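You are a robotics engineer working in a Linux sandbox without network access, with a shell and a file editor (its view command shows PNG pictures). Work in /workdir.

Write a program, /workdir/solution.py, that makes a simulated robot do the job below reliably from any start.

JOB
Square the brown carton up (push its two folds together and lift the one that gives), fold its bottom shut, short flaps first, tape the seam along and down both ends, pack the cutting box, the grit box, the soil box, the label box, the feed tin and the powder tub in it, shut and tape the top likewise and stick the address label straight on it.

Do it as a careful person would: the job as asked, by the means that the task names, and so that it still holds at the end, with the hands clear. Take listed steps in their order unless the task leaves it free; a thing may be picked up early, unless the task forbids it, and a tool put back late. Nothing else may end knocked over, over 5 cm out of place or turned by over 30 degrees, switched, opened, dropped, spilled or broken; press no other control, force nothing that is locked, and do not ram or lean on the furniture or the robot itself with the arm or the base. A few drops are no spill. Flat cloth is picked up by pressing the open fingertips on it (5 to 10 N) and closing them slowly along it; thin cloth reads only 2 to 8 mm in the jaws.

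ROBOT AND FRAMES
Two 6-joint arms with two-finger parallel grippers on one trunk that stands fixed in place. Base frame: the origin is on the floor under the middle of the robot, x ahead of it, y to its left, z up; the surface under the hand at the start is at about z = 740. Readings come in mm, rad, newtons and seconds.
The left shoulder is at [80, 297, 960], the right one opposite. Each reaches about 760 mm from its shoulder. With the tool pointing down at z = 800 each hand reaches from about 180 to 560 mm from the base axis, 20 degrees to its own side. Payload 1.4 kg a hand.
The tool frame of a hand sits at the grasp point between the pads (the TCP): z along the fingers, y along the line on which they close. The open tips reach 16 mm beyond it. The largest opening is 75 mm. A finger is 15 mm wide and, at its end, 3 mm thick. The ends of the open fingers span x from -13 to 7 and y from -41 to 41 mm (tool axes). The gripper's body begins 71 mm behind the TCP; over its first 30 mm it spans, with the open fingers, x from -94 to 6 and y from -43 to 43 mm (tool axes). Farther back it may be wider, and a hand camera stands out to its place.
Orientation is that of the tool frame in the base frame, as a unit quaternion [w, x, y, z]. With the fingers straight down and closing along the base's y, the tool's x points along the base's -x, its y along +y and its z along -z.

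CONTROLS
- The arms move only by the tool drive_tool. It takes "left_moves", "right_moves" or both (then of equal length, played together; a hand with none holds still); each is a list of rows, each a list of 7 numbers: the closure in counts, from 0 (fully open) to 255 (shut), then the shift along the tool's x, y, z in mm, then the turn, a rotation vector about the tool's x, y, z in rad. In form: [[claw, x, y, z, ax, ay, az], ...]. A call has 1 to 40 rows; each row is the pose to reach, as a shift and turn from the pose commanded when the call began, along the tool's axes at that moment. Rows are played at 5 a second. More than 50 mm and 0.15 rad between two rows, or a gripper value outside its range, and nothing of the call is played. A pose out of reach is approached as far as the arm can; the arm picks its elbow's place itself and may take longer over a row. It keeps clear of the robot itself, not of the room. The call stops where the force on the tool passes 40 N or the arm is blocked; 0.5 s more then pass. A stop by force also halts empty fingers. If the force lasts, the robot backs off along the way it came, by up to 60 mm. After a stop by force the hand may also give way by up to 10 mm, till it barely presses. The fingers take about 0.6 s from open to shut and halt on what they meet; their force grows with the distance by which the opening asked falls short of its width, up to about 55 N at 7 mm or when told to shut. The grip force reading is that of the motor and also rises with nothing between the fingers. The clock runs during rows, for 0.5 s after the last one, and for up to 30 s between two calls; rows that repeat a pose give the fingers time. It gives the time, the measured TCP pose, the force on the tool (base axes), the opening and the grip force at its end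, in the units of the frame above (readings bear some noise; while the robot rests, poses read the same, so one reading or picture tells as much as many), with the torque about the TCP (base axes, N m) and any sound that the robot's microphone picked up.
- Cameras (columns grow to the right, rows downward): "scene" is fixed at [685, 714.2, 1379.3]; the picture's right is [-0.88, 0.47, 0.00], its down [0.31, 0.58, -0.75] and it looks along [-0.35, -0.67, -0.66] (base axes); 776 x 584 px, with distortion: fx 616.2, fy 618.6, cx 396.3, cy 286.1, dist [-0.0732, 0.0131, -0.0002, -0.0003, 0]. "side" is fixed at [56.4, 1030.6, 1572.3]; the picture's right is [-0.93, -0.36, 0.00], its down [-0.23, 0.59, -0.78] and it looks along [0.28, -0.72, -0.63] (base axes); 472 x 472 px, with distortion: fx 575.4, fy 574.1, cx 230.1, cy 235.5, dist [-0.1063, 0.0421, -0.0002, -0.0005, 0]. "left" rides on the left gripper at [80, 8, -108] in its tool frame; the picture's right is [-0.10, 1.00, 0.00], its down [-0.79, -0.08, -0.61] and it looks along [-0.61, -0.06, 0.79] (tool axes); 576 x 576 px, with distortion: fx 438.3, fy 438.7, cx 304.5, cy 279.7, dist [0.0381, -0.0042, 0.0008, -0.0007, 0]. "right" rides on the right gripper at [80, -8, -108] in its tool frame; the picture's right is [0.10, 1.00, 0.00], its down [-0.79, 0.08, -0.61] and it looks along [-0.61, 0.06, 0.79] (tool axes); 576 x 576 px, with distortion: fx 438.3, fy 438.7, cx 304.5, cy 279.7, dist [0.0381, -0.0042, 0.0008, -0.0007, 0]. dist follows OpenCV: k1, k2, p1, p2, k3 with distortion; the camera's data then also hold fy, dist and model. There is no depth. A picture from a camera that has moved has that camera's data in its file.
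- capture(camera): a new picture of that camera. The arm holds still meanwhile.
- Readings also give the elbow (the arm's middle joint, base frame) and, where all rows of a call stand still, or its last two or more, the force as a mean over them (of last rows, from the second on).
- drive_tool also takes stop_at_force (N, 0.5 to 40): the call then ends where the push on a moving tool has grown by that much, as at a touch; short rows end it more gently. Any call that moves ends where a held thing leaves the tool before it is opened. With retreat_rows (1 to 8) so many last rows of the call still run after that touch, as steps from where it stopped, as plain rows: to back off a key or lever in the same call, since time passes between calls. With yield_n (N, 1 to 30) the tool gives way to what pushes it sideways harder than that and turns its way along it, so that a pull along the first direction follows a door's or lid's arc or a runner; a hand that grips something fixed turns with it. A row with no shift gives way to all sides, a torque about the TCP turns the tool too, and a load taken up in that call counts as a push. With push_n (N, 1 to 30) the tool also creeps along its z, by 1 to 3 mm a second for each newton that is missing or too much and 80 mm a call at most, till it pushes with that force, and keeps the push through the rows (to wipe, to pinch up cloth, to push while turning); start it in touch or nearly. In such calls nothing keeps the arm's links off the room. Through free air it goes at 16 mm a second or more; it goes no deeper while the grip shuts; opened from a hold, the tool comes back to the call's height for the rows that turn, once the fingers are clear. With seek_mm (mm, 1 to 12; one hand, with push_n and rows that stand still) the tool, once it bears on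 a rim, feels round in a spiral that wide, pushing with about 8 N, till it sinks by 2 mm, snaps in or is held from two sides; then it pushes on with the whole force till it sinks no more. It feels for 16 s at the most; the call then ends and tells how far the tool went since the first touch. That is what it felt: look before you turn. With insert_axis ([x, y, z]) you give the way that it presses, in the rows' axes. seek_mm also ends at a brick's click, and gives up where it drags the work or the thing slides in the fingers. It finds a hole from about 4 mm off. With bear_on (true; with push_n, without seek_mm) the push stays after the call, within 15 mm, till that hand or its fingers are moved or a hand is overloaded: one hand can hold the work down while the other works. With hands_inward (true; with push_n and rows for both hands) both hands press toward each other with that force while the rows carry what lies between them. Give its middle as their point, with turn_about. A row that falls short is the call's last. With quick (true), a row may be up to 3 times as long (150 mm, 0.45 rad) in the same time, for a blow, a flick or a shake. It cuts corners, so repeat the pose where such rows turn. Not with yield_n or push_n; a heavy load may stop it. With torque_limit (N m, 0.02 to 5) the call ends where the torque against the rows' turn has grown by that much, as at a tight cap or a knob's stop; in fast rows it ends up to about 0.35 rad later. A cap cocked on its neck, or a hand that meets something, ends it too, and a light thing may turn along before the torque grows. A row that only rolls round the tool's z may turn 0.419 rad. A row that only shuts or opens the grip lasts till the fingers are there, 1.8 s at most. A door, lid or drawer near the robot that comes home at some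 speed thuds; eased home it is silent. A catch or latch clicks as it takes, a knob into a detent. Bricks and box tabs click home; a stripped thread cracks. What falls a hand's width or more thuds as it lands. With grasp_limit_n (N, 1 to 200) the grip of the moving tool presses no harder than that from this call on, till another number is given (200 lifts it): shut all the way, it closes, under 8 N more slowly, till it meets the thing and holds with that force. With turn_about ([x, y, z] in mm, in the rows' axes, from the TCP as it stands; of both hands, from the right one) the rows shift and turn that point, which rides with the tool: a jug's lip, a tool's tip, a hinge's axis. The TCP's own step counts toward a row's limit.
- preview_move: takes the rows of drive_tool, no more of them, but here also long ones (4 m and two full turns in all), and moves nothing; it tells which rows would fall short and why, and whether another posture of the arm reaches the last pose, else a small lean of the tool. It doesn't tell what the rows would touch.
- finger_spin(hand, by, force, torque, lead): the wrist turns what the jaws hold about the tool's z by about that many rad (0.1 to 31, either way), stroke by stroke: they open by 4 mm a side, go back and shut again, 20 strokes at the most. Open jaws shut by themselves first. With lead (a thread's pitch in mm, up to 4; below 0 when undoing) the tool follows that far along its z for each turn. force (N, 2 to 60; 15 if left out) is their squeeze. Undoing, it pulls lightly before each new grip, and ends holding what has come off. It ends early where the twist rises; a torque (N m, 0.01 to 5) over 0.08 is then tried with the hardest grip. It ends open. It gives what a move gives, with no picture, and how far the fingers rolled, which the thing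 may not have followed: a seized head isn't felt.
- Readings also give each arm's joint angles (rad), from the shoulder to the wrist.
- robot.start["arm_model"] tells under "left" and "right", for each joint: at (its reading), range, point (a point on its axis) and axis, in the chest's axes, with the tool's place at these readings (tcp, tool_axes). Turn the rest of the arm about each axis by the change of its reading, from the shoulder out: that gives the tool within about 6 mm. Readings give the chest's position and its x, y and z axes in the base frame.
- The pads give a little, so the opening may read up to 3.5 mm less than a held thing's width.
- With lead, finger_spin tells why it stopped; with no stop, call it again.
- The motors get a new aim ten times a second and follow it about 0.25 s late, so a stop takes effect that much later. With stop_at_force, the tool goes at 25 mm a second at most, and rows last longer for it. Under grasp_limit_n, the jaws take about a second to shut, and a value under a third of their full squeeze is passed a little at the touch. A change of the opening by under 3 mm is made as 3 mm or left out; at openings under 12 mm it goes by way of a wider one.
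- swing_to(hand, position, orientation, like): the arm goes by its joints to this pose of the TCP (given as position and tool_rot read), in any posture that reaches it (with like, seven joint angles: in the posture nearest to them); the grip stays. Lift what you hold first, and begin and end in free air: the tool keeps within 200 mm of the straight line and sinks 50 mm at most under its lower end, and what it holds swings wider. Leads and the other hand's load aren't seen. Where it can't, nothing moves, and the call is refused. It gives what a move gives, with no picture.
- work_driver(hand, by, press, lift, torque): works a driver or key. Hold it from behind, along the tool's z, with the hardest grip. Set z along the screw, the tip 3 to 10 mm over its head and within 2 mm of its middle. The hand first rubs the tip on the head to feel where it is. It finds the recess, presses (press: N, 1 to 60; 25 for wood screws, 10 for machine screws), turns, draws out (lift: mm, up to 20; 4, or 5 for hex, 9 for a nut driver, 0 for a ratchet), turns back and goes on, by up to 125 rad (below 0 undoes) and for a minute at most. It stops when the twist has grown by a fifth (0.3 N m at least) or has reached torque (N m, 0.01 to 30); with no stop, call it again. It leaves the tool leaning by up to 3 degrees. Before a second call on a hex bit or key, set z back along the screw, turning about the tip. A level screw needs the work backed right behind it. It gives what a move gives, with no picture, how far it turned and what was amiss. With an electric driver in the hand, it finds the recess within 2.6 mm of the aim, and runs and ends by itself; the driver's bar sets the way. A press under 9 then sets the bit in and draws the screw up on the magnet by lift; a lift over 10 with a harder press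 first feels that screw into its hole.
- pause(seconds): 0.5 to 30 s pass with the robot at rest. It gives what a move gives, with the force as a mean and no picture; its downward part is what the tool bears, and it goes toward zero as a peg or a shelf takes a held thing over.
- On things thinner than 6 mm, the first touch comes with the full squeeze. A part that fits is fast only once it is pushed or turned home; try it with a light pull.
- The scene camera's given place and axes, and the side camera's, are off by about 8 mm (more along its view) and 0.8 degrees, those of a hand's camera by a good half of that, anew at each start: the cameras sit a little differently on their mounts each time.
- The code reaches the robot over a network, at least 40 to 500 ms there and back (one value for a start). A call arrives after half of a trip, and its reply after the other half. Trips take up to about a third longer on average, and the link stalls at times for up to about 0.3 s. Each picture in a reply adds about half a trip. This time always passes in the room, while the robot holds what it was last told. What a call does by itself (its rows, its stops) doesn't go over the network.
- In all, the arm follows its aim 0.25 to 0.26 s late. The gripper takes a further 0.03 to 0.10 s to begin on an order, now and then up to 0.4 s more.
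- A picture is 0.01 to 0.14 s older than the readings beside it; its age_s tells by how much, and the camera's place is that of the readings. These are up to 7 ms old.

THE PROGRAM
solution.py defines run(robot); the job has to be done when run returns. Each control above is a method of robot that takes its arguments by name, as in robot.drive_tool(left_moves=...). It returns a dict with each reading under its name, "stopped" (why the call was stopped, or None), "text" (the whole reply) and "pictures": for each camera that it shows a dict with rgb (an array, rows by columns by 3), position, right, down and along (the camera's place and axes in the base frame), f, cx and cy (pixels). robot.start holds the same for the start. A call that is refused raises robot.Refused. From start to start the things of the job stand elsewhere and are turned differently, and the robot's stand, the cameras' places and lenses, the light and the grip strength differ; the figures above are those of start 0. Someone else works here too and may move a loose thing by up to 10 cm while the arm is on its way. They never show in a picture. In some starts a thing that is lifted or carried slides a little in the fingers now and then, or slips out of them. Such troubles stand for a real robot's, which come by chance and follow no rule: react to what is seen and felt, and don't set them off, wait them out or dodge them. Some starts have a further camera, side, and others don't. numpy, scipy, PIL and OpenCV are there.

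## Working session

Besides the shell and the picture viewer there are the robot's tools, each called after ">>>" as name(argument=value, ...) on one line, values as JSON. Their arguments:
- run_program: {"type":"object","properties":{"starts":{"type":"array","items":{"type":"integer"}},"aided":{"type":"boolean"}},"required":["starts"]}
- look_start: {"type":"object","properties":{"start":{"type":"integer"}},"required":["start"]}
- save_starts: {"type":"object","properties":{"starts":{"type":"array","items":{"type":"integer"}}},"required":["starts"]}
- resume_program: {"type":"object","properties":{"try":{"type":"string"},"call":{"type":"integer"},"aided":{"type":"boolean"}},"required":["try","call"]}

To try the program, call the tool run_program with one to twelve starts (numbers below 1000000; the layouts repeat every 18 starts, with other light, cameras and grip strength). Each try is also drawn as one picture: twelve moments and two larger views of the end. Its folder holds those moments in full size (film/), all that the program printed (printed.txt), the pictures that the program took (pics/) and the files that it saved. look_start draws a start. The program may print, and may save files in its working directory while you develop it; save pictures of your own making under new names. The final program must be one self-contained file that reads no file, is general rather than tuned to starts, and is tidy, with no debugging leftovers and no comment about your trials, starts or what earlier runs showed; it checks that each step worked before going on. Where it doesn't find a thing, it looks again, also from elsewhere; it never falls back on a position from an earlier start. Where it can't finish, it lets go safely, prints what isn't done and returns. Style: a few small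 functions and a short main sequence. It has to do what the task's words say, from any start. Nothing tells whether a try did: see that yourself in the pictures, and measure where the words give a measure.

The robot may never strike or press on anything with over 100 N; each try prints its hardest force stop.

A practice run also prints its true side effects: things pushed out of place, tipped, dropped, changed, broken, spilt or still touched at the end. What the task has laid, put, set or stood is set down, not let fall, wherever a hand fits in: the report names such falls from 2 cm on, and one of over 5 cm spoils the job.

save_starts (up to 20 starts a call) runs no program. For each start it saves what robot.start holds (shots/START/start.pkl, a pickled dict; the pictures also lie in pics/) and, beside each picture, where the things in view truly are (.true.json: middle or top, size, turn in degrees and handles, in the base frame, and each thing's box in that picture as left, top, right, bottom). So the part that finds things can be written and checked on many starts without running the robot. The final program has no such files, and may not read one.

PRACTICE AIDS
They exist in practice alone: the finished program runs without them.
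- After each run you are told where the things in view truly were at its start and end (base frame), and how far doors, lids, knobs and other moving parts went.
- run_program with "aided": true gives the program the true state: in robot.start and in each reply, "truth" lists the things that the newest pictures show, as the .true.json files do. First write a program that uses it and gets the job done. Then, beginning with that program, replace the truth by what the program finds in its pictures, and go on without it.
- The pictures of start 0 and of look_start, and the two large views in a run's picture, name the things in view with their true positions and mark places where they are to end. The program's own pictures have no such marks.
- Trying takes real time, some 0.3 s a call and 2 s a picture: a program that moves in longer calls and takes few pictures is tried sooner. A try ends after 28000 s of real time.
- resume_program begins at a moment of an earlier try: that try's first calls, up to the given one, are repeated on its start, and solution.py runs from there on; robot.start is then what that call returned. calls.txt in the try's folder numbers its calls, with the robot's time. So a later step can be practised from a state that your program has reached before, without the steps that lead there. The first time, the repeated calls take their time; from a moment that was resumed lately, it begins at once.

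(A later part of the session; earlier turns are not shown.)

```bash
cd /workdir; cat src/c_model.py src/d_calib.py; cat dev/lib.py dev/aid.py dev/exp.py solution.py
```

```text
# ---------------------------------------------------------------- the carton's build

LENGTH, WIDTH, HEIGHT, FLAP, CARD = 240., 170., 101., 86., 3.5


class Carton:
    """x runs along the long walls, z along the tube. The flaps are counted +x, +y, -x, -y, first at the +z end."""

    def __init__(self, T, corner=90., flaps=(0,) * 8):
        self.T, self.corner, self.flaps = T, corner, A(flaps, float)

    def but(self, **changes):
        return Carton(**{**vars(self), **changes})

    def folded(self, angles):
        flaps = self.flaps.copy()
        flaps[list(angles)] = list(angles.values())
        return self.but(flaps=flaps)

    def wall(self, k):
        """A wall's frame: at its middle, x outward, z along the tube."""
        across = A([cos(self.corner), sin(self.corner), 0])
        middle, out = (WIDTH / 2 * across, Y) if k % 2 else (LENGTH / 2 * X, np.cross(across, Z))
        sign = 1 if k % 4 < 2 else -1
        return self.T @ pose(sign * (middle + CARD / 2 * out), axes(Z, sign * out))

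    def flap(self, k, bend=None):
        """A flap's frame: at the middle of its crease, x outward, z toward its free edge."""
        end = pose(R=turn(X, 180. * (k > 3))) @ pose((0, 0, HEIGHT / 2 - (0 if k % 2 else 4)))
        return self.wall(k) @ end @ pose(R=turn(Y, -(self.flaps[k] if bend is None else bend)))

    def panels(self):
        spans = (WIDTH, LENGTH) * 4
        walls = [box(self.wall(k), (CARD, spans[k], HEIGHT - (0 if k % 2 else 8))) for k in range(4)]
        return walls + [box(self.flap(k) @ pose(FLAP / 2 * Z), (CARD, spans[k] - 6, FLAP)) for k in range(8)]



# ---------------------------------------------------------------- cameras, and what they tell about the arms' errors

def nudge(x):
    return pose(x[..., :3], rot(x[..., 3:6]))


class Shot:
    """A picture with the place of its camera."""

    def __init__(self, rig, name, picture):
        self.name, self.rgb, self.error = name, picture['rgb'], rig.errors[name]
        self.K = A([[picture['f'], 0, picture['cx']], [0, picture.get('fy', picture['f']), picture['cy']], [0, 0, 1]])
        self.dist = A(picture.get('dist', [0] * 5), float)
        self.seat = pose(picture['position'], np.column_stack([picture[k] for k in ('right', 'down', 'along')]))
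        if name in HANDS:
            arm = getattr(rig, name)
            self.q, self.seat, self.opening = arm.bent, inv(arm.read) @ self.seat, arm.opening
        self.T = self.place(self.error)

    def place(self, error):
        if self.name not in HANDS:
            return self.seat @ nudge(error)
        return moved(links(self.name, self.q + error[..., :6])[-1], error[..., 6:9]) @ nudge(error[..., 9:]) @ self.seat

    def rays(self, pixels):
        flat = cv2.undistortPoints(A(pixels, float).reshape(-1, 1, 2), self.K, self.dist).reshape(-1, 2)
        return np.c_[flat, np.ones(len(flat))]

    def project(self, points):
        """Pixels of points; those behind the camera or far to its side come out beyond the picture."""
        x, y, z = np.moveaxis((points - pos(self.T)) @ ori(self.T), -1, 0)
        x, y = np.clip([x / np.maximum(z, 1), y / np.maximum(z, 1)], -1.2, 1.2)
        (k1, k2, p1, p2, k3), r = self.dist, x * x + y * y
        radial = 1 + r * (k1 + r * (k2 + r * k3))
        bent = np.stack([x * radial + 2 * p1 * x * y + p2 * (r + 2 * x * x), y * radial + 2 * p2 * x * y + p1 * (r + 2 * y * y)], -1)
        return np.where(z[..., None] > 1, bent * np.diag(self.K)[:2] + self.K[:2, 2], -99)

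    def on_level(self, pixels, height):
        ways = self.rays(pixels) @ ori(self.T).T
        return pos(self.T) + ways * ((height - self.T[2, 3]) / np.minimum(ways[:, 2], -1e-3))[:, None]


def find_features(shots):
    sift = cv2.SIFT_create(1500, contrastThreshold=.02)
    for s in shots:
        mask = np.full(s.rgb.shape[:2], 255, np.uint8)
        if s.name in HANDS:
            fingers = np.percentile([t.rgb.mean(2) for t in shots if t.name == s.name], 85, axis=0) < 100
            fingers[:200], fingers[480:] = False, True
            mask[ndimage.maximum_filter(fingers, 15)] = 0
        points, looks = sift.detectAndCompute(cv2.cvtColor(s.rgb, cv2.COLOR_RGB2GRAY), mask)
        s.spots, s.looks = s.rays(A([p.pt for p in points]) - .25), np.sqrt(looks / looks.sum(1, keepdims=True))


def cross_rays(origins, ways, groups):
    """For each group of rays the point nearest to them all."""
    across = EYE - unit(ways)[:, :, None] * unit(ways)[:, None]
    left, right = np.zeros((groups.max() + 1, 3, 3)), np.zeros((groups.max() + 1, 3))
    np.add.at(left, groups, across)
    np.add.at(right, groups, times(across, origins))
    return times(inv(left + 1e-7 * EYE), right)


def look_alikes(s, t):
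    gaps = np.sqrt(np.maximum(2 - 2 * s.looks @ t.looks.T, 0))
    best, two = gaps.argmin(1), np.partition(gaps, 1, axis=1)
    mine = np.flatnonzero((gaps.argmin(0)[best] == np.arange(len(best))) & (two[:, 0] < np.minimum(.8 * two[:, 1], .5)))
    return mine, best[mine]


def tracks(shots, matches, tolerance):
    """Features seen in three or more shots, as arrays of shot, feature and ray."""
    firsts, pairs = np.cumsum([0] + [len(s.spots) for s in shots]), []
    for (i, j), (a, b) in matches.items():
        if len(a) < 8:
            continue
        s, t = shots[i], shots[j]
        ways = np.vstack([s.spots[a] @ ori(s.T).T, t.spots[b] @ ori(t.T).T])
        origins, groups = np.repeat([pos(s.T), pos(t.T)], len(a), 0), np.tile(np.arange(len(a)), 2)
        points = cross_rays(origins, ways, groups)
        good = (angle(points[groups] - origins, ways).reshape(2, -1).max(0) < tolerance)
        good &= (points[:, 2] > 600) & (points[:, 0] > 150) & (np.abs(points).max(1) < 1300)
        a, b = a[good], b[good]
        if tolerance > 1:
            agreed = cv2.findEssentialMat(s.spots[a, :2], t.spots[b, :2], EYE, cv2.RANSAC, .999, .002)[1] if len(a) > 14 else None
            if agreed is None or agreed.sum() < 15:
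                continue
            a, b = a[agreed[:, 0] > 0], b[agreed[:, 0] > 0]
        pairs.append(np.c_[firsts[i] + a, firsts[j] + b])
    if not pairs:
        raise Failed('the cameras find nothing to go by')
    pairs = np.vstack(pairs)
    graph = sparse.coo_matrix((np.ones(len(pairs)), pairs.T), shape=(firsts[-1],) * 2)
    group, shot = sparse.csgraph.connected_components(graph, directed=False)[1], np.repeat(np.arange(len(shots)), np.diff(firsts))
    sizes = np.bincount(group)
    good = ((sizes >= 3) & (np.bincount(np.unique(np.c_[group, shot], axis=0)[:, 0]) == sizes))[group]
    return shot[good], np.unique(group[good], return_inverse=True)[1], np.vstack([s.spots for s in shots])[good]


ARM_DOUBT = np.r_[np.radians([1.5, 1.5, 1.5, 3, 3, 3]), [7] * 3, [3.5] * 3, [.007] * 3]
DOUBT = np.r_[ARM_DOUBT, ARM_DOUBT, np.tile([10] * 3 + [.014] * 3, 2)]
SLOTS = {'left': slice(0, 15), 'right': slice(15, 30), 'scene': slice(30, 36), 'side': slice(36, 42)}


LEVELS = TABLE + A([0, 12, 24, 38, 40, 75])     # the table, the flat carton, the boxes' tops, the label
LEVEL_DOUBT = A([1.5, 3, 1.2, 1.2, 1.2, 1.5])


def levels_of(points):
    """For each feature the known level surface that it lies on, and how sure that is."""
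    tilts = A(list(itertools.product(np.arange(-.036, .037, .004), np.arange(-.018, .019, .003), np.arange(-18, 19))))
    heights = np.c_[points[:, :2] - (450, 100), np.ones(len(points))]
    near = np.exp(-((np.arange(700, 860)[:, None] + .5 - LEVELS) / (LEVEL_DOUBT + .8)) ** 2 / 2) / (LEVEL_DOUBT + .8)
    crowd = (norm(points[:, None] - points) < 30).sum(1)
    bins = np.clip(points[:, 2] + tilts @ heights.T - 700, 0, 159).astype(int)
    best = (near.max(1)[bins] @ crowd ** -.5 * np.exp(-norm(tilts / (.09, .04, 45)) ** 2)).argmax()
    print('   level', tilts[best] * (1000, 1000, 1))  # DEV
    level = near.argmax(1)[bins[best]]
    return LEVELS[level], (near.max(1)[bins[best]] > .15) / LEVEL_DOUBT[level] ** 2 / crowd ** .5


def adjust(shots, errors, seen, scales, level=False):
    """Bundle adjustment of the arms' and cameras' errors, with some slack for each shot."""
    shot, spot, rays = seen
    count, places = len(shots), A([s.T for s in shots])
    points = cross_rays(pos(places)[shot], times(ori(places)[shot], rays), spot)
    stiff = np.r_[DOUBT, np.concatenate([np.repeat([.8, .002] if s.name in HANDS else [.05, 1e-4], 3) for s in shots])] ** -2.
    chain = np.hstack([np.zeros((6 * count, 42)), np.eye(6 * count)])
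    heights, sure = levels_of(points) if level else (0, 0)
    for scale in scales:
        slack = []
        for i, s in enumerate(shots):
            due, near = s.place(s.error), s.place(s.error + 1e-4 * np.eye(len(s.error)))
            chain[6 * i:6 * i + 6, SLOTS[s.name]] = np.c_[pos(near) - pos(due), rotvec(ori(near) @ ori(due).T)].T / 1e-4
            slack += [pos(places[i]) - pos(due), rotvec(ori(places[i]) @ ori(due).T)]
        back, arms = ori(places)[shot].swapaxes(1, 2), points[spot] - pos(places)[shot]
        local = times(back, arms)
        depth = np.maximum(local[:, 2:], 20)
        miss = 440 * (rays - local / depth)[:, :2]
        by_point = 440 / depth[..., None] * (back[:, :2] - (local / depth)[:, :2, None] * back[:, 2:])
        by_shot = np.concatenate([-by_point, by_point @ skew(arms)], 2)
        weight = (1 / (1 + (miss ** 2).sum(1) / scale ** 2) / max(.7, scale / 3) ** 2)[:, None, None]
        shot_side, point_side = by_shot.swapaxes(1, 2) * weight, by_point.swapaxes(1, 2) * weight
        U, u, V, v = np.zeros((count, 6, 6)), np.zeros((count, 6)), np.zeros((len(points), 3, 3)), np.zeros(points.shape)
        for total, index, part in ((U, shot, shot_side @ by_shot), (u, shot, times(shot_side, miss)),
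                                   (V, spot, point_side @ by_point), (v, spot, times(point_side, miss))):
            np.add.at(total, index, part)
        V[:, 2, 2] += sure
        v[:, 2] += sure * (heights - points[:, 2])
        V, W = inv(V + 1e-4 * EYE), np.zeros((count, len(points), 6, 3))
        W[shot, spot] = shot_side @ by_point
        WV, W = (M.swapaxes(1, 2).reshape(6 * count, -1) for M in (W @ V, W))
        step = np.linalg.solve(chain.T @ (sparse.block_diag(U).toarray() - WV @ W.T) @ chain + np.diag(stiff),
                               chain.T @ (u.ravel() - WV @ v.ravel()) - stiff * np.concatenate([errors, *slack]))
        errors += step[:42]
        shifts = (chain @ step).reshape(-1, 6)
        points += times(V, v - (W.T @ shifts.ravel()).reshape(-1, 3))
        places = pose(pos(places) + shifts[:, :3], rot(shifts[:, 3:]) @ ori(places))
    for s, T in zip(shots, places):
        s.T = T
    sound = norm(miss) < 1
    print('   adjust', len(points), np.median(norm(miss)).round(2), np.bincount(shot[sound], minlength=count))  # DEV
    return points[(np.bincount(spot[sound], minlength=len(points)) >= 3) & (V[:, 2, 2] < 2)]  # DEV


def calibrate(rig, shots):
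    find_features(shots)
    matches = {(i, j): look_alikes(shots[i], shots[j]) for i, j in itertools.combinations(range(len(shots)), 2)}
    adjust(shots, rig.error, tracks(shots, matches, 5), (30, 15, 8, 4, 2, 1, 1))
    seen = tracks(shots, matches, .2)
    adjust(shots, rig.error, seen, (4, 2, 1, .7))
    return adjust(shots, rig.error, seen, (4, 2, 1, .7, .7), level=True)


SURVEY = {'left': ((6, 23, 97, 75, -13, -91), (22, 34, 98, 74, -58, -88), (24, -2, 149, 24, -59, -93),
                   (-17, -24, 123, 72, 18, -103), (-56, 16, 105, 31, 1, -69), (-39, 48, 53, 75, 20, 36),
                   (-15, 16, 92, 70, -17, 80), (29, -18, 114, 69, -12, 79), (-23, -21, 156, -3, 28, 92),
                   (-41, 6, 137, 14, 57, 106), (-63, -3, 133, 56, 57, 101), (-52, 31, 103, 64, 53, 66)),
          'right': ((52, -22, 134, 38, -3, 85), (0, -9, 147, 3, 34, 82), (-29, 14, 134, 39, 68, 83),
                    (-22, 26, 86, 73, 1, 79), (33, 14, 118, 65, -50, -74), (64, 3, 134, 14, -46, -72),
                    (59, 15, 122, -5, -25, -106), (47, 43, 78, 65, -62, -56), (41, 28, 68, 66, 15, -91),
                    (49, 41, 44, 75, -16, -51), (21, 32, 88, 60, 47, 36), (43, 27, 78, 64, -20, 86))}


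def park(rig, arm, boxes):
    rig.travel(arm, links(arm.hand, np.radians([12 * arm.side, -35, 112, 70, 0, 0]))[-1], boxes, speed=260)


def survey(rig):
    """Pictures of the table from all cameras, with the hands in many postures well above it."""
    unknown, shots = [box(pose((450, 0, 790)), (900, 1600, 140)), box(pose((780, 0, 900)), (400, 1600, 400))], []
    park(rig, rig.left, unknown)
    for arm in (rig.right, rig.left):
        for q in np.radians(SURVEY[arm.hand]):
            rig.travel(arm, links(arm.hand, q)[-1], unknown, speed=260, rest=1)
            shots.append(rig.shoot(arm.hand))
        park(rig, arm, unknown)
    return shots + [rig.shoot(name) for name in rig.fixed]
import glob,pickle,time,os
for f in sorted(glob.glob('/workdir/src/[a-y]_*.py')): exec(compile(open(f).read(),f,'exec'))
np.set_printoptions(precision=1,suppress=True,linewidth=170)
exec(compile(open('/workdir/dev/aid.py').read(),'aid.py','exec'))
# practice helpers
QUIET=False
Arm.weight,Arm.centre=0.,TIP
_call=Rig.call
def call(s,name,**k):
    s.n=getattr(s,'n',0)+1; r=_call(s,name,**k); s.last=r
    for t in r.get('truth',[]) if r.get('pictures') else []: s.__dict__.setdefault('truth',{})[t['name'].replace('brown carton ','')]=dict(t,n=s.n)
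    if name=='drive_tool':
        extra=[l for l in r['text'].split('\n') if not l.startswith(('left_','right_','chest','clock','stops so far','left joints','right joints')+(('heard',) if getattr(s,'hush',False) else ()))]
        if extra: print('  >',s.n,str(extra)[:170],[(a.felt.round().tolist(),np.degrees(joints(a.hand,a.read)[0]).round().tolist()) for a in s.arms if a.hand+' hand' in str(extra)])
    return r
Rig.call=call
def save(rig,name,**more):
    d={k:v for k,v in vars(rig).items() if k not in('robot','last','shots')}; pickle.dump((d,more),open(f'/workdir/dev/st_{name}.pkl','wb')); print('saved',name,'call',rig.n)
def load(robot,name):
    d,more=pickle.load(open(f'/workdir/dev/st_{name}.pkl','rb')); rig=Rig.__new__(Rig); rig.__dict__.update(d); rig.robot=robot; rig.errors={n:rig.error[k] for n,k in SLOTS.items()}; [setattr(a,'error',rig.errors[a.hand]) for a in rig.arms]; rig.take(robot.start); return rig,Record(**more)
def begin(robot,key=None):
    if key: robot.start['pictures']={'scene':{'position':[0]},'side':0}
    rig=Rig(robot); rig.truth={t['name'].replace('brown carton ',''):dict(t,n=0) for t in robot.start.get('truth',[])}
    c=key or rig.truth['brown carton']['centre']; rig.error[:]=np.load(f'/workdir/dev/cal_{int(c[0])}_{int(c[1])}.npy'); rig.error[30:]=0
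    rig.key=int(round(robot.start['pictures']['scene']['position'][0]*10))
    from_shots=pickle.load(open(f'/workdir/dev/tr_{int(c[0])}_{int(c[1])}.pkl','rb'))
    for k,v in from_shots.items(): rig.truth.setdefault(k,dict(v,n=0))
    for a in rig.arms: a.aim=a.T
    return rig
def truth_of(s):
    import json; t={}
    for f in glob.glob(f'/workdir/shots/{s}/pics/*.true.json'): t.update({x['name'].replace('brown carton ',''):x for x in json.load(open(f))['things']})
    return t
def snap(rig,c):
    p=rig.shoot(c); rig.__dict__.setdefault('shots',[]).append(p); return p
def sheet(ps,cols=4,h=400,name='a',crop=None):
    ims=[]
    for p in ps:
        i=p.rgb[...,::-1]
        if crop and p.name in crop: x0,y0,x1,y1=crop[p.name]; i=i[y0:y1,x0:x1]
        ims.append(cv2.resize(np.ascontiguousarray(i),(i.shape[1]*h//i.shape[0],h),interpolation=cv2.INTER_AREA))
    rows=[np.hstack(ims[i:i+cols]) for i in range(0,len(ims),cols)]; w=max(r.shape[1] for r in rows)
    os.makedirs('/workdir/pics',exist_ok=True); cv2.imwrite(f'/workdir/pics/{name}.png',np.vstack([np.pad(r,((0,0),(0,w-r.shape[1]),(0,0))) for r in rows]))
def brief(rig,tag='',*arms):
    if QUIET: return
    print(f'{tag} [{rig.n} {rig.clock:.0f}s]',' | '.join(f"{a.hand[0]} {apply(a.T,a.point).round()} e{(apply(a.T,a.point)-apply(a.aim,a.point)).round()} r{apart(ori(a.T),ori(a.aim)):.0f} F{a.felt.round()} w{a.opening:.0f}" for a in arms or rig.arms))
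def truth_carton(t,like=None):
    """z toward the bottom end, x along A->D"""
    th=[v['now'] if k!='back wall' else 180-v['now'] for k,v in t.items() if k.endswith('wall')]
    th=np.mean(th) if th else like.corner if like else 2
    c=Carton(pose(),th); P=[];Q=[]
    for k,n in enumerate(('right','back','left','front')):
        key=n+' wall' if n!='front' else 'brown carton'
        if key in t: P.append(pos(c.wall(k))); Q.append(t[key]['centre'])
        for j,e in ((k,'bottom'),(k+4,'top')):
            if f'{n} {e} flap' in t:
                v=t[f'{n} {e} flap']; c.flaps[j]=v['now']; P+=[pos(c.flap(j)),apply(c.flap(j),43*Z)]; Q+=[v['pivot'],v['centre']]
    P,Q=A(P),A(Q); R=Rotation.align_vectors(Q-Q.mean(0),P-P.mean(0))[0].as_matrix(); c.T=pose(Q.mean(0)-R@P.mean(0),R); return c
def true_carton(rig,tag=None,cams=None,keep=True):
    n=rig.n; cams=rig.fixed if cams is None else cams
    for c in cams: snap(rig,c)
    if not keep: del rig.shots[-len(cams):]
    t={k:v for k,v in rig.truth.items() if v['n']>n or not cams}; c=truth_carton(t)
    for j in range(8):
        k=('right','back','left','front')[j%4]+(' bottom flap',' top flap')[j//4]
        if k not in t and k in rig.truth: c.flaps[j]=rig.truth[k]['now']
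    if tag is not None: print(f'{tag} [{rig.n} {rig.clock:.0f}s] at',pos(c.T).round(),'x',(100*c.T[:3,0]).round(),'z',(100*c.T[:3,2]).round(),f'corner {c.corner:.0f}',c.flaps.round())
    return c
def true_boxes(rig,skip=()):
    out=[]
    for k,t in rig.truth.items():
        if k in skip or 'size' not in t or 'centre' not in t or k=='brown carton': continue
        R=turn(Z,float(t['yaw']))
        if k=='label feeder': continue
        if k=='address label': out.append(box(pose(A(t['centre'])-38*Z+R@[0,20,0],R),(106,156,76)))
        elif k=='leaflet': out.append(box(pose(t['centre'],R@turn(X,-28.)),(420,6,300)))
        else: out.append(box(pose(t['centre'],R),t['size']))
    return out

def begin_survey(robot):
    rig=Rig(robot); rig.truth={t['name'].replace('brown carton ',''):dict(t,n=0) for t in robot.start.get('truth',[])}
    rig.key=int(round(robot.start['pictures']['scene']['position'][0]*10)); shots=survey(rig); c=rig.truth['brown carton']['centre']
    rig.layout=[i for i in range(18) if norm(A(truth_of(i).get('brown carton',{'centre':0})['centre'])-c)<2]; print('key',rig.key,'layout',rig.layout)
    pickle.dump((shots,rig.truth,rig.error),open(f'/workdir/dev/sv_{rig.key}.pkl','wb')); calibrate(rig,shots)
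    np.save(f'/workdir/dev/cal_{int(c[0])}_{int(c[1])}.npy',rig.error); pickle.dump(rig.truth,open(f'/workdir/dev/tr_{int(c[0])}_{int(c[1])}.pkl','wb'))
    for a in rig.arms: a.aim=a.T
    return rig
def dirs(p): return [(int(heading(T[:3,2])),int(angle(T[:3,2],-Z)),int(heading(T[:3,0]))) for T in p]
def dummy(name):
    d,more=pickle.load(open(f'/workdir/dev/st_{name}.pkl','rb')); rig=Rig.__new__(Rig); rig.__dict__.update(d); rig.errors={n:rig.error[k] for n,k in SLOTS.items()}; [setattr(a,'error',rig.errors[a.hand]) for a in rig.arms]; return rig,Record(**more)

def true_gun(rig):
    t=rig.truth['green tape gun']; R=turn(Z,float(t['yaw'])); return pose(A(t['centre'])+R@[141.5,-50.5,0],R)

def true_flat(rig):
    t=rig.truth['brown carton']; across=turn(Z,float(t['yaw']))@X
    return lying(A(t['centre'])*[1,1,0]+(TABLE+CARD)*Z-120*across,across,2.)
def gun_state(rig,t,way):
    r=rig.right; G=r.T@inv(TAPING_GRIP); g=rig.truth['green tape gun']; d=A(g['handles'][0])-g['centre']; e=apply(G,(-230,33,0))-apply(G,GUN_MIDDLE)
    ac=np.cross(way,Z); p=pos(G)-pos(t.T); slope=np.degrees(np.arctan2(-G[2,0],-G[:3,0]@way))
    print(f'    roller s{p@way:.0f} lat{p@ac:.0f} z{p[2]:.0f} slope {slope:.0f} (true {slope+np.degrees(np.arctan2(d[2],d@way)-np.arctan2(e[2],e@way)):.0f}) off',(g['centre']-apply(G,GUN_MIDDLE)).round(),'carton',pos(t.T).round(),t.flaps[[1,3]].round())

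def heard(rig): return ' '.join(x[7:] for x in rig.last.get('text','').split('\n') if x.startswith('heard'))+(' STOP '+str(rig.last['stopped']) if rig.last.get('stopped') else '')
def true_item(rig,name):
    t=rig.truth[name]; b=box(pose(t['centre'],turn(Z,float(t['yaw']))),GOODS[name][0]); b.name=name; return b

def watch(rig,i,arms):
    if QUIET: return
    t=true_carton(rig,None,['scene'],keep=False); ks=[k for p in upper_flaps(t) for k in p]
    print('   ',i,t.flaps[ks].round(),pos(t.T)[:2].round(),[(a.hand[0],min((apply(inv(t.flap(k)),apply(a.T,TIP)).round().astype(int).tolist() for k in ks),key=lambda p:abs(p[0])+max(0,abs(p[1])-80)+max(0,p[2]-86)),int(norm(apply(a.T,TIP)-apply(a.aim,TIP))),int(norm(a.force))) for a in arms])
from lib import *
REPLAY=False
def run(robot):
    rig,m=load(robot,'toplong'); rig.shots=[]; rig.hush=True; c=m.c; room=true_boxes(rig,tuple(GOODS)+('green tape gun',))
    c.T=true_carton(rig,'start',keep=False).T; gun=true_gun(rig)
    take_gun(rig,gun,TAPING_GRIP,room+c.panels())
    tape_seam(rig,c,room); c=true_carton(rig,'taped',keep=False)
    park(rig,rig.left,room+c.panels())
    leave_gun(rig,gun,TAPING_GRIP,room+c.panels()); rig.shots=[]; c=true_carton(rig,'end'); gun=true_gun(rig)
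    shift_gun(rig,gun,m.home,room+c.panels()); park(rig,rig.right,room+c.panels()); true_carton(rig,'end',keep=False); print(true_gun(rig)-m.home)
    save(rig,'tolabel',c=c,room=room+[gun_box(m.home)])
    lab=rig.truth['address label']; print(lab, rig.truth['label feeder'])
    for d,lean in ((150,20),(110,60)):
        rig.travel(rig.right,placed(A(lab['centre'])+(-50,0,20),turn(Y,-lean)@DOWN,(0,0,d-60)),room+c.panels()); snap(rig,'right')
    sheet(rig.shots[:2]+rig.shots[-2:],cols=4,h=400,crop={'scene':(100,60,560,360),'side':(100,60,400,360)})
import sys; sys.path.insert(0,'/workdir/dev')
def run(robot):
    import contextlib, traceback, os, tape
    with open(f'/workdir/dev/log_{os.getpid()}.txt','a',buffering=1) as f, contextlib.redirect_stdout(f):
        try:
            import exp
            taped=tape.Taped(robot,getattr(exp,'REPLAY',True))
            class Out:
                def write(s,t):
                    if taped.live or '!!' in t: f.write(t)
                def flush(s): pass
            with contextlib.redirect_stdout(Out()): exp.run(taped)
        except Exception: traceback.print_exc(file=f)
```

```bash
cd /workdir; cat src/f_square.py src/g_turn.py
```

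```text
# ---------------------------------------------------------------- squaring up

TIP_CORNERS = A([(x, y, 16) for x in (-8, 6) for y in (-3, 3)], float)


def lying(fold, across, corner):
    """The carton on its long wall with its left fold at `fold`, opened to `corner`."""
    R = axes(np.cross(across, Z), across)
    return Carton(pose(fold + R @ (LENGTH / 2 * X + WIDTH / 2 * A([cos(corner), sin(corner), 0])), R), corner)


def folds(carton):
    """The left and the right fold of a lying carton."""
    half = LENGTH / 2 * X + WIDTH / 2 * A([cos(carton.corner), sin(carton.corner), 0])
    return apply(carton.T, -half), apply(carton.T, half)


def leading_edge(R, way):
    """The point of the shut fingertips that is foremost along a way."""
    ahead = TIP_CORNERS @ times(R.swapaxes(-1, -2), way)[..., None]
    weights = np.exp(2 * (ahead - ahead.max(-2, keepdims=True)))
    return (weights * TIP_CORNERS).sum(-2) / weights.sum(-2)


def fingertip_path(rig, arm, stages, stiffness=1., partner=None, turns=ORIENTATIONS):
    """Poses for the shut fingertips through stages of (place, force, boxes, cost of each orientation)."""
    costs = []
    for i, (place, force, boxes, liking) in enumerate(stages):
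        liking = liking + np.zeros(len(turns))
        cost, fair = liking + 100., liking < 25
        poses = placed(place, turns[fair], leading_edge(turns[fair], unit(force)))
        cost[fair] = liking[fair] + rig.strain(arm, poses, boxes, force, 0, False if partner is None else partner[i], TIP)
        costs.append(cost)
    turns, rig.worst = smoothest(turns, costs, stiffness)
    return placed(A([s[0] for s in stages]), turns, leading_edge(turns, unit(A([s[1] for s in stages]))))


def pointing(direction, slack):
    return (angle(ORIENTATIONS[:, :, 2], direction) / slack) ** 2


def poking(way, height):
    """How ill each orientation suits a poke at a height, with the fingertips on the table."""
    edge = times(ORIENTATIONS, leading_edge(ORIENTATIONS, way))
    rise = edge[:, 2] - (ORIENTATIONS[:, 2] @ TIP_CORNERS.T).min(-1)
    behind = times(ORIENTATIONS, leading_edge(ORIENTATIONS, way)) @ way - (ORIENTATIONS @ A([(-17, -6, 0), (-17, 6, 0), (6, -6, 0), (6, 6, 0)]).T).transpose(0, 2, 1).dot(way).max(-1)
    return ((rise - height) / .7) ** 2 + np.maximum(0, 4 - behind) ** 2


def level_jaws(closing, leans):
    """Orientations that point down, close along the given level directions and lean round them."""
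    closing = np.reshape(closing, (-1, 1, 3))
    z = times(rot(np.radians(leans)[:, None] * closing), -Z)
    return np.concatenate([axes(z, np.cross(way * closing, z)).reshape(-1, 3, 3) for way in (1, -1)])


def crowding(frames, points, room, need):
    """How badly points that ride on each of the frames lack free room round them."""
    low = apply(frames[:, None], A(points, float)) * (1, 1, 0) + (TABLE + 20) * Z
    return (np.maximum(0, need - clearance(low, room, table=False).min(1)) / 5) ** 2


def elbow_room(flat, room):
    """A place near the flat carton's own that is handy for the arms and leaves room at its folds."""
    steps = A(list(itertools.product(range(-120, 71, 10), range(-140, 91, 10), range(-8, 29, 4))), float)
    frames = pose(pos(flat.T) + steps * (1, 1, 0), turn(Z, steps[:, 2]) @ ori(flat.T))
    x, y, yaw = frames[:, 0, 3], frames[:, 1, 3], heading(-frames[:, :3, 2])
    cost = norm(steps / (60, 60, 15)) + (np.maximum(0, np.abs(x - 400) - 25) / 45) ** 2 + (np.maximum(0, np.abs(y + 150) - 30) / 25) ** 2
    cost += (np.maximum(0, np.abs(yaw + 3) - 5) / 6) ** 2
    outline = [(a, 0, b) for a in np.linspace(-205, 205, 21) for b in np.linspace(-137, 137, 13) if abs(a) == 205 or abs(b) == 137]
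    best = np.argsort(cost)[:2500]
    cost, frames = cost[best], frames[best]
    cost += crowding(frames, outline, room, 16) + crowding(between(flat.T, frames, np.full(len(best), .5)), outline, room, 4)
    cost += crowding(frames, [(a, 0, b) for a in (-225, 225) for b in (-30, 0, 30)], room, 28)
    return flat.but(T=frames[cost.argmin()])


def drag(rig, flat, goal, room):
    """Slides the flat carton with two spread fingertips on its middle."""
    arm, boxes = rig.right, room + flat.panels()
    frames = between(flat.T, goal.T, (0, .5, 1))
    turns = level_jaws(times(turn(Z, np.arange(-60, 61, 20)), flat.T[:3, 0] * (1, 1, 0)), np.arange(-30, 31, 10))
    paths = frames[:, None] @ inv(flat.T) @ placed(pos(flat.T) * (1, 1, 0) + (TABLE + 13) * Z, turns, TIP)
    costs = sum(rig.strain(arm, T, room, -10 * Z, 70, point=TIP) for T in paths) + (angle(turns[:, :, 2], -Z) / 30) ** 2
    path = paths[:, costs.argmin()]
    arm.width, arm.point = 70, TIP
    rig.travel(arm, moved(path[0], 25 * Z), boxes)
    pull = 4 * unit(pos(goal.T) - pos(flat.T)) - 10 * Z
    rig.move({arm: path[[0, 0, 1, 2, 2]]}, {arm: [0 * Z, -10 * Z, pull, pull, 0 * Z]}, speed=50)
    rig.move({arm: moved(path[2], 40 * Z)})


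JAWS, LEAN = 56., 26.


def pocket(carton):
    """The right hand's pose at the right fold: one pad behind it and, once it has risen, the other fingertip on the upper wall."""
    across, corner = carton.T[:3, 0], carton.corner
    drop = np.interp(corner, (12, 34), (9, JAWS * sin(LEAN)))
    back = np.tan(np.radians(min(LEAN, 90 - corner)))
    tip = folds(carton)[1] + (CARD - drop) * Z + (CARD * sin(corner) - drop * back) * across
    return placed(tip, axes(-sin(LEAN) * across - cos(LEAN) * Z, np.cross(across, Z)), (-1, -JAWS / 2, 16))


def touch_table(rig, arms, paths):
    """Lowers the fingertips from just over the table until they bear on it; tells how far below their aims that was."""
    rig.settle(*arms, within=1.5, tries=2)
    rig.move(paths, {arm: -3 * Z for arm in arms}, speed=25, rest=2)
    return [arm.aim[2, 3] - arm.T[2, 3] for arm in arms]


def on_table(T, width):
    """The pose lowered or raised until the fingertips just touch the table."""
    corners = TIP_CORNERS + np.sign(TIP_CORNERS) * Y * width / 2
    return moved(T, (TABLE - apply(T, corners)[:, 2].min()) * Z)


def opening_plan(rig, flat, room):
    """The carton's stages from flat to past square, and each hand's poses and forces."""
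    left, right = rig.arms
    start, across = folds(flat)[0], unit(flat.T[:3, 0] * [1, 1, 0])
    corners = (2, 12, 34, 46, 58, 72, 88, 100)
    stages = [lying(start + (5 * (c > 40) - 5 + WIDTH * max(0, cos(34) - cos(min(c, 72)))) * across, across, c) for c in corners]
    near, far = np.moveaxis(A([folds(c) for c in stages]), 1, 0)
    push = A([27, 27, 12, 8, 6, 5, 4, 3])[:, None] * unit(near - far)
    push -= A([0, 0, 1, 3, 3, 4, 5, 7])[:, None] * A([cos(c) * across + sin(c) * Z for c in corners])
    resist = -(push @ across)[:, None] * across - A([7, 7, 2, 0, 0, 0, 0, 0])[:, None] * Z
    near += A([0, 0, 0, 8, 13, 16, 18, 18])[:, None] * Z + A([0, 0, 0, 3, 2, 0, -4, -8])[:, None] * across
    likes = [poking(across, 3.5)] * 3 + [pointing(across - Z, 30)] * 5
    held = fingertip_path(rig, left, [(p, f, room + c.panels(), k) for p, f, c, k in zip(near, resist, stages, likes)], 3)
    left.width, left.point = 0, leading_edge(ori(held[0]), across)
    held = placed(near, ori(held), left.point)
    held[:3] = [on_table(T, 0) for T in held[:3]]
    lifted = A([pocket(c) for c in stages])
    right.width, right.point = JAWS, TIP
    lifted[0] = on_table(lifted[0], right.width)
    print('  open', round(rig.worst, 1), dirs(held[[0, -1]]), right.angles(lifted)[2].min().round(2))  # DEV
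    return stages, {left: held, right: lifted}, {left: resist, right: push}


def at_stage(table, index):
    return {arm: rows[index] for arm, rows in table.items()}


def open_up(rig, flat, room):
    """Pushes the folds together and lifts the right one until the carton is past square. Gives None if it stays flat."""
    left, right = rig.arms
    stages, paths, forces = opening_plan(rig, flat, room)
    across, first = unit(flat.T[:3, 0] * [1, 1, 0]), at_stage(paths, 0)
    downs = {left: moved(first[left], -3 * across), right: moved(first[right], 14 * across)}
    for arm, T in downs.items():
        rig.travel(arm, moved(T, 30 * Z), room + flat.panels())
    rig.move({arm: moved(T, 9 * Z) for arm, T in downs.items()}, speed=60)
    sunk = touch_table(rig, rig.arms, {arm: moved(T, -2 * Z) for arm, T in downs.items()})
    paths = {arm: moved(paths[arm], (-2 - depth) * Z) for arm, depth in zip(rig.arms, sunk)}
    paths[right][0, 2, 3] += 1.5
    rig.move({right: moved(paths[right][0], 13 * across)}, {right: 0 * Z}, speed=20)
    rig.settle(right, tries=2)
    rig.move(at_stage(paths, 0), {left: 2 * across - 3 * Z, right: -2 * across}, speed=25)
    rig.move(at_stage(paths, 0), at_stage(forces, 0)); brief(rig, 'squeeze')  # DEV

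    def span():
        return norm(apply(left.T, left.point) - apply(right.T, (0, -JAWS / 2, 10)))

    shut = span()
    if shut > LENGTH + WIDTH - 20:
        rig.move(at_stage(paths, [1, 1, 2]), at_stage(forces, [1, 1, 2]), speed=30, rest=1); true_carton(rig, f'lift {span() - shut:.1f}', ['scene'])  # DEV
    if not shut - 70 < span() < shut - 6:
        if shut > LENGTH + WIDTH - 20 and span() > shut - 6:
            rig.move(at_stage(paths, [0, 0]), {arm: [f[2], 0 * Z] for arm, f in forces.items()}, speed=40)
        rig.move({arm: moved(T, 50 * Z) for arm, T in downs.items()}, {arm: 0 * Z for arm in rig.arms}, speed=60)
        return None
    rig.move(at_stage(paths, slice(3, None)), at_stage(forces, slice(3, None)), speed=50); true_carton(rig, 'up', ['scene'])  # DEV
    rig.move({left: moved(left.aim, 40 * Z - 50 * across), right: right.aim}, {left: 0 * Z, right: -10 * Z - across}, speed=70)
    rig.travel(left, moved(left.aim, 130 * Z - 110 * across - 40 * X), room + stages[-1].panels())
    return stages[-1]


def set_creases(rig, carton, room, seconds):
    """With the right fold between the fingers, leans the carton well past square, holds it there and lets it spring back."""
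    arm = rig.right
    start, across = folds(carton)[0], unit(carton.T[:3, 0] * [1, 1, 0])
    stages = [lying(start, across, c) for c in np.r_[np.linspace(carton.corner, 135, 4), np.linspace(135, 91, 4)[1:]]]
    forces = -A([9, 8, 6, 4, 3, 2, 0])[:, None] * Z
    path = A([pocket(c) for c in stages])
    if not arm.force.any():
        arm.width, arm.point = JAWS, TIP
        rig.travel(arm, moved(path[0], 20 * (across + Z)), room + carton.panels())
        rig.move({arm: path[0]}, speed=40)
    rig.move({arm: path[:4]}, {arm: forces[:4]}, speed=60)
    rig.wait(seconds); true_carton(rig, 'bent', ['scene']); brief(rig, 'bent', arm)  # DEV
    rig.move({arm: path[4:]}, {arm: forces[4:]}, speed=60)
    rig.move({arm: moved(path[-1], A([12 * Z + 8 * across, 45 * (Z + across)]))})
    return stages[-1].but(corner=90.)

# ---------------------------------------------------------------- turning the carton between both hands

def work_spot(room):
    """A level frame, y along the seam, where the carton stands free and the hands reach it well."""
    spots = A(list(itertools.product(range(372, 443, 10), range(-100, 1, 10), range(130, 147, 4))), float)
    frames = pose(spots * (1, 1, 0), turn(Z, spots[:, 2] - 90))
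    outline = [(a, b, 0) for a in np.linspace(-90, 90, 9) for b in np.linspace(-125, 125, 11) if abs(a) == 90 or abs(b) == 125]
    cost = norm((spots - (412, -60, 138)) / (15, 25, 5)) ** 2 + crowding(frames, outline, room, 35) / 3
    cost += crowding(frames, [(a, b, 0) for a in (-25, 25) for b in (-160, 150)], room, 22) / 3
    return frames[cost.argmin()]


def somersault(carton, place, degrees):
    """Stages from a carton on the table to one turned head over heels that stands at a place (a level frame, y along the seam)."""
    stages = [carton]
    level = pose(pos(carton.T), axes(Z, np.cross(carton.T[:3, 0] * np.sign(carton.T[1, 0]), Z)))
    own = ori(level).T @ ori(carton.T)
    parts = np.linspace(0, 1, int(abs(degrees) / 22) + 1)
    for part, lift in [(p, 28) for p in parts] + [(1, -1)]:
        frame = between(level, place, part)
        now = carton.but(T=pose(pos(frame) * (1, 1, 0), ori(frame) @ turn(Y, part * degrees) @ own))
        lowest = min(b.T[2, 3] - np.abs(b.T[2, :3]) @ b.half for b in now.panels())
        stages.append(now.but(T=moved(now.T, (TABLE + lift - lowest) * Z)))
    return stages


def level_frame(carton):
    """The frame on the table under the carton whose y runs along the seam."""
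    return pose(pos(carton.T) * (1, 1, 0), axes(Z, np.cross(seam_of(carton), Z)))


def end_paths(rig, frames, room):
    """Paths and directions for shut fingertips that bear on both end walls, on the y axis of each frame."""
    paths, ways, worst = {}, {}, 0
    for arm in rig.arms:
        ways[arm] = -arm.side * frames[:, :3, 1]
        places = pos(frames) - (LENGTH / 2 + CARD) * ways[arm]
        stages = [(p, 14 * w, room + [box(T, (380, LENGTH + 2 * CARD, 380))], pointing(w, 40)) for p, w, T in zip(places, ways[arm], frames)]
        paths[arm] = fingertip_path(rig, arm, stages, 8)
        worst = max(worst, rig.worst)
        print('   end', arm.hand, round(rig.worst, 1), dirs(paths[arm]))  # DEV
    return worst, paths, ways


def squeeze(rig, paths, ways, boxes, force=14):
    for arm, path in paths.items():
        arm.width, arm.point = 0, TIP
        rig.travel(arm, moved(path[0], -22 * ways[arm][0]), boxes)
    rig.move({arm: moved(path[0], -7 * ways[arm][0]) for arm, path in paths.items()}, speed=50)
    rig.settle(*rig.arms, within=1.5, tries=2)
    rig.move(at_stage(paths, [0, 0]), {arm: [0 * Z, force * way[0]] for arm, way in ways.items()}, speed=30, rest=2)


def let_go(rig, paths, ways):
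    rig.move({arm: [path[-1], moved(path[-1], 25 * (Z - ways[arm][-1]))] for arm, path in paths.items()}, dict.fromkeys(paths, 0 * Z), speed=60)


def slide(rig, carton, place, room):
    """Slides the standing carton to a place, between the fingertips of both hands."""
    frames = between(level_frame(carton), place, (0, .5, 1))
    _, paths, ways = end_paths(rig, moved(frames, (TABLE + 70) * Z), room)
    squeeze(rig, paths, ways, room + carton.panels(), 9)
    rig.move(paths, {arm: 9 * way for arm, way in ways.items()}, speed=60)
    rig.settle(*rig.arms, within=3, tries=2)
    let_go(rig, paths, ways)
    return carton.but(T=place @ inv(frames[0]) @ carton.T)


def turn_over(rig, carton, place, room):
    """Holds the carton off its middle, so that it swings on its side as it is lifted, and rolls it on over its bottom edge."""
    plan = A([(0, -66, 108, 0), (.2, -50, 150, 0), (.5, -30, 196, 0), (.5, -26, 167, 3), (.5, 20, 173, 3), (.6, 90, 158, 2), (.8, 85, 120, 0), (1, 66, 80, 0)])
    frames = between(level_frame(carton), place, plan[:, 0])
    options = [end_paths(rig, frames @ pose(way * plan[:, 1:2] * X + (TABLE + plan[:, 2:3]) * Z), room) for way in (1, -1)]
    _, paths, ways = min(options, key=lambda o: o[0])
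    forces = {arm: 14 * way - plan[:, 3:] * Z for arm, way in ways.items()}
    squeeze(rig, paths, ways, room + carton.panels()); brief(rig, 'squeezed')  # DEV
    for i in range(1, len(plan)):
        rig.move(at_stage(paths, i), at_stage(forces, i), speed=50); c = true_carton(rig, None)  # DEV
        print('     ', [min((apply(inv(c.wall(k)), apply(a.T, TIP)).round().tolist() for k in (0, 2)), key=norm) for a in rig.arms], pos(c.T).round(), round(apart(ori(c.T), ori(carton.T))), [a.felt.round() for a in rig.arms])  # DEV
    let_go(rig, paths, ways)


def stand_up(rig, carton, place, room):
    """Pinches the upper flap at its left edge, with the right hand as a stop across from it, and stands the tube on end."""
    left, right = rig.arms
    stages = somersault(carton, place, 90)
    k = 1 if carton.T[2, 1] > 0 else 3
    F = carton.flap(k)
    side = np.sign(F[1, 1])
    choices = A(list(itertools.product((50, 58, 66), range(-20, 21, 10), (0, 6, 12))), float)
    tilts = np.r_[1, np.linspace(1, 0, len(stages) - 2), 0]
    paths = A([c.flap(k) @ pose(side * (LENGTH / 2 - 11) * Y + choices[:, :1] * Z, turn(X, side * choices[:, 1])
                                @ turn(Z, -side * tilt * choices[:, 2]) @ axes(-side * Y, -Z)) for c, tilt in zip(stages, tilts)])
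    costs = A([rig.strain(left, T, room, width=26, partner=False, point=np.zeros(3)) for T in (*paths, paths[0] @ pose(-35 * Z))])
    best = (costs.max(0) + norm((choices - (66, 0, 0)) / (16, 20, 9)) ** 2).argmin()
    path, way = paths[:, best], -side * F[:3, 1]
    print('  pinch', costs[:, best].round(1), choices[best])  # DEV
    edge = apply(F, (-10, -side * (LENGTH / 2 + 2), 55))
    stop = fingertip_path(rig, right, [(edge, 0 * Z, room + carton.panels(), pointing(-Z, 20))])[0]
    print('  stop', rig.worst, dirs([stop]))  # DEV
    left.width, left.point, right.width, right.point = 26, np.zeros(3), 0, TIP
    rig.travel(right, moved(stop, 18 * way), room + carton.panels())
    rig.travel(left, moved(path[0], -45 * way), room + carton.panels())
    rig.move({left: moved(path[0], -38 * way), right: moved(stop, 4 * way)}, speed=40)
    rig.settle(left, right, within=1.5, tries=2); brief(rig, 'before'); true_carton(rig, 'before')  # DEV
    rig.move({left: path[0], right: stop}, {left: 5 * way, right: -5 * way}, speed=35); brief(rig, 'in'); true_carton(rig, 'in')  # DEV
    rig.grip(left, 0); brief(rig, 'pinched')  # DEV
    rig.move({left: path[0], right: moved(stop, 50 * way + 20 * Z)}, {left: 0 * Z, right: 0 * Z})
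    park(rig, right, room + carton.panels())
    left.weight, left.centre = 1.3, apply(inv(path[0]), pos(carton.T))
    for i in range(1, len(stages) - 1):
        rig.move({left: path[i]}, speed=100); c = true_carton(rig, None, keep=i % 2)  # DEV
        print('     ', apply(inv(c.flap(k)), pos(left.T)).round(), round(apart(ori(c.flap(k)), ori(stages[i].flap(k)))), round(c.corner), round(c.T[2, 3]), round(apart(ori(c.T), ori(stages[i].T))))  # DEV
    left.weight = 0
    rig.move({left: path[-1]}, speed=40, rest=2); brief(rig, 'down')  # DEV
    rig.grip(left, 26)
    rig.move({left: moved(path[-1], -45 * path[-1][:3, 2])}, speed=60)
    return stages[-1]
```

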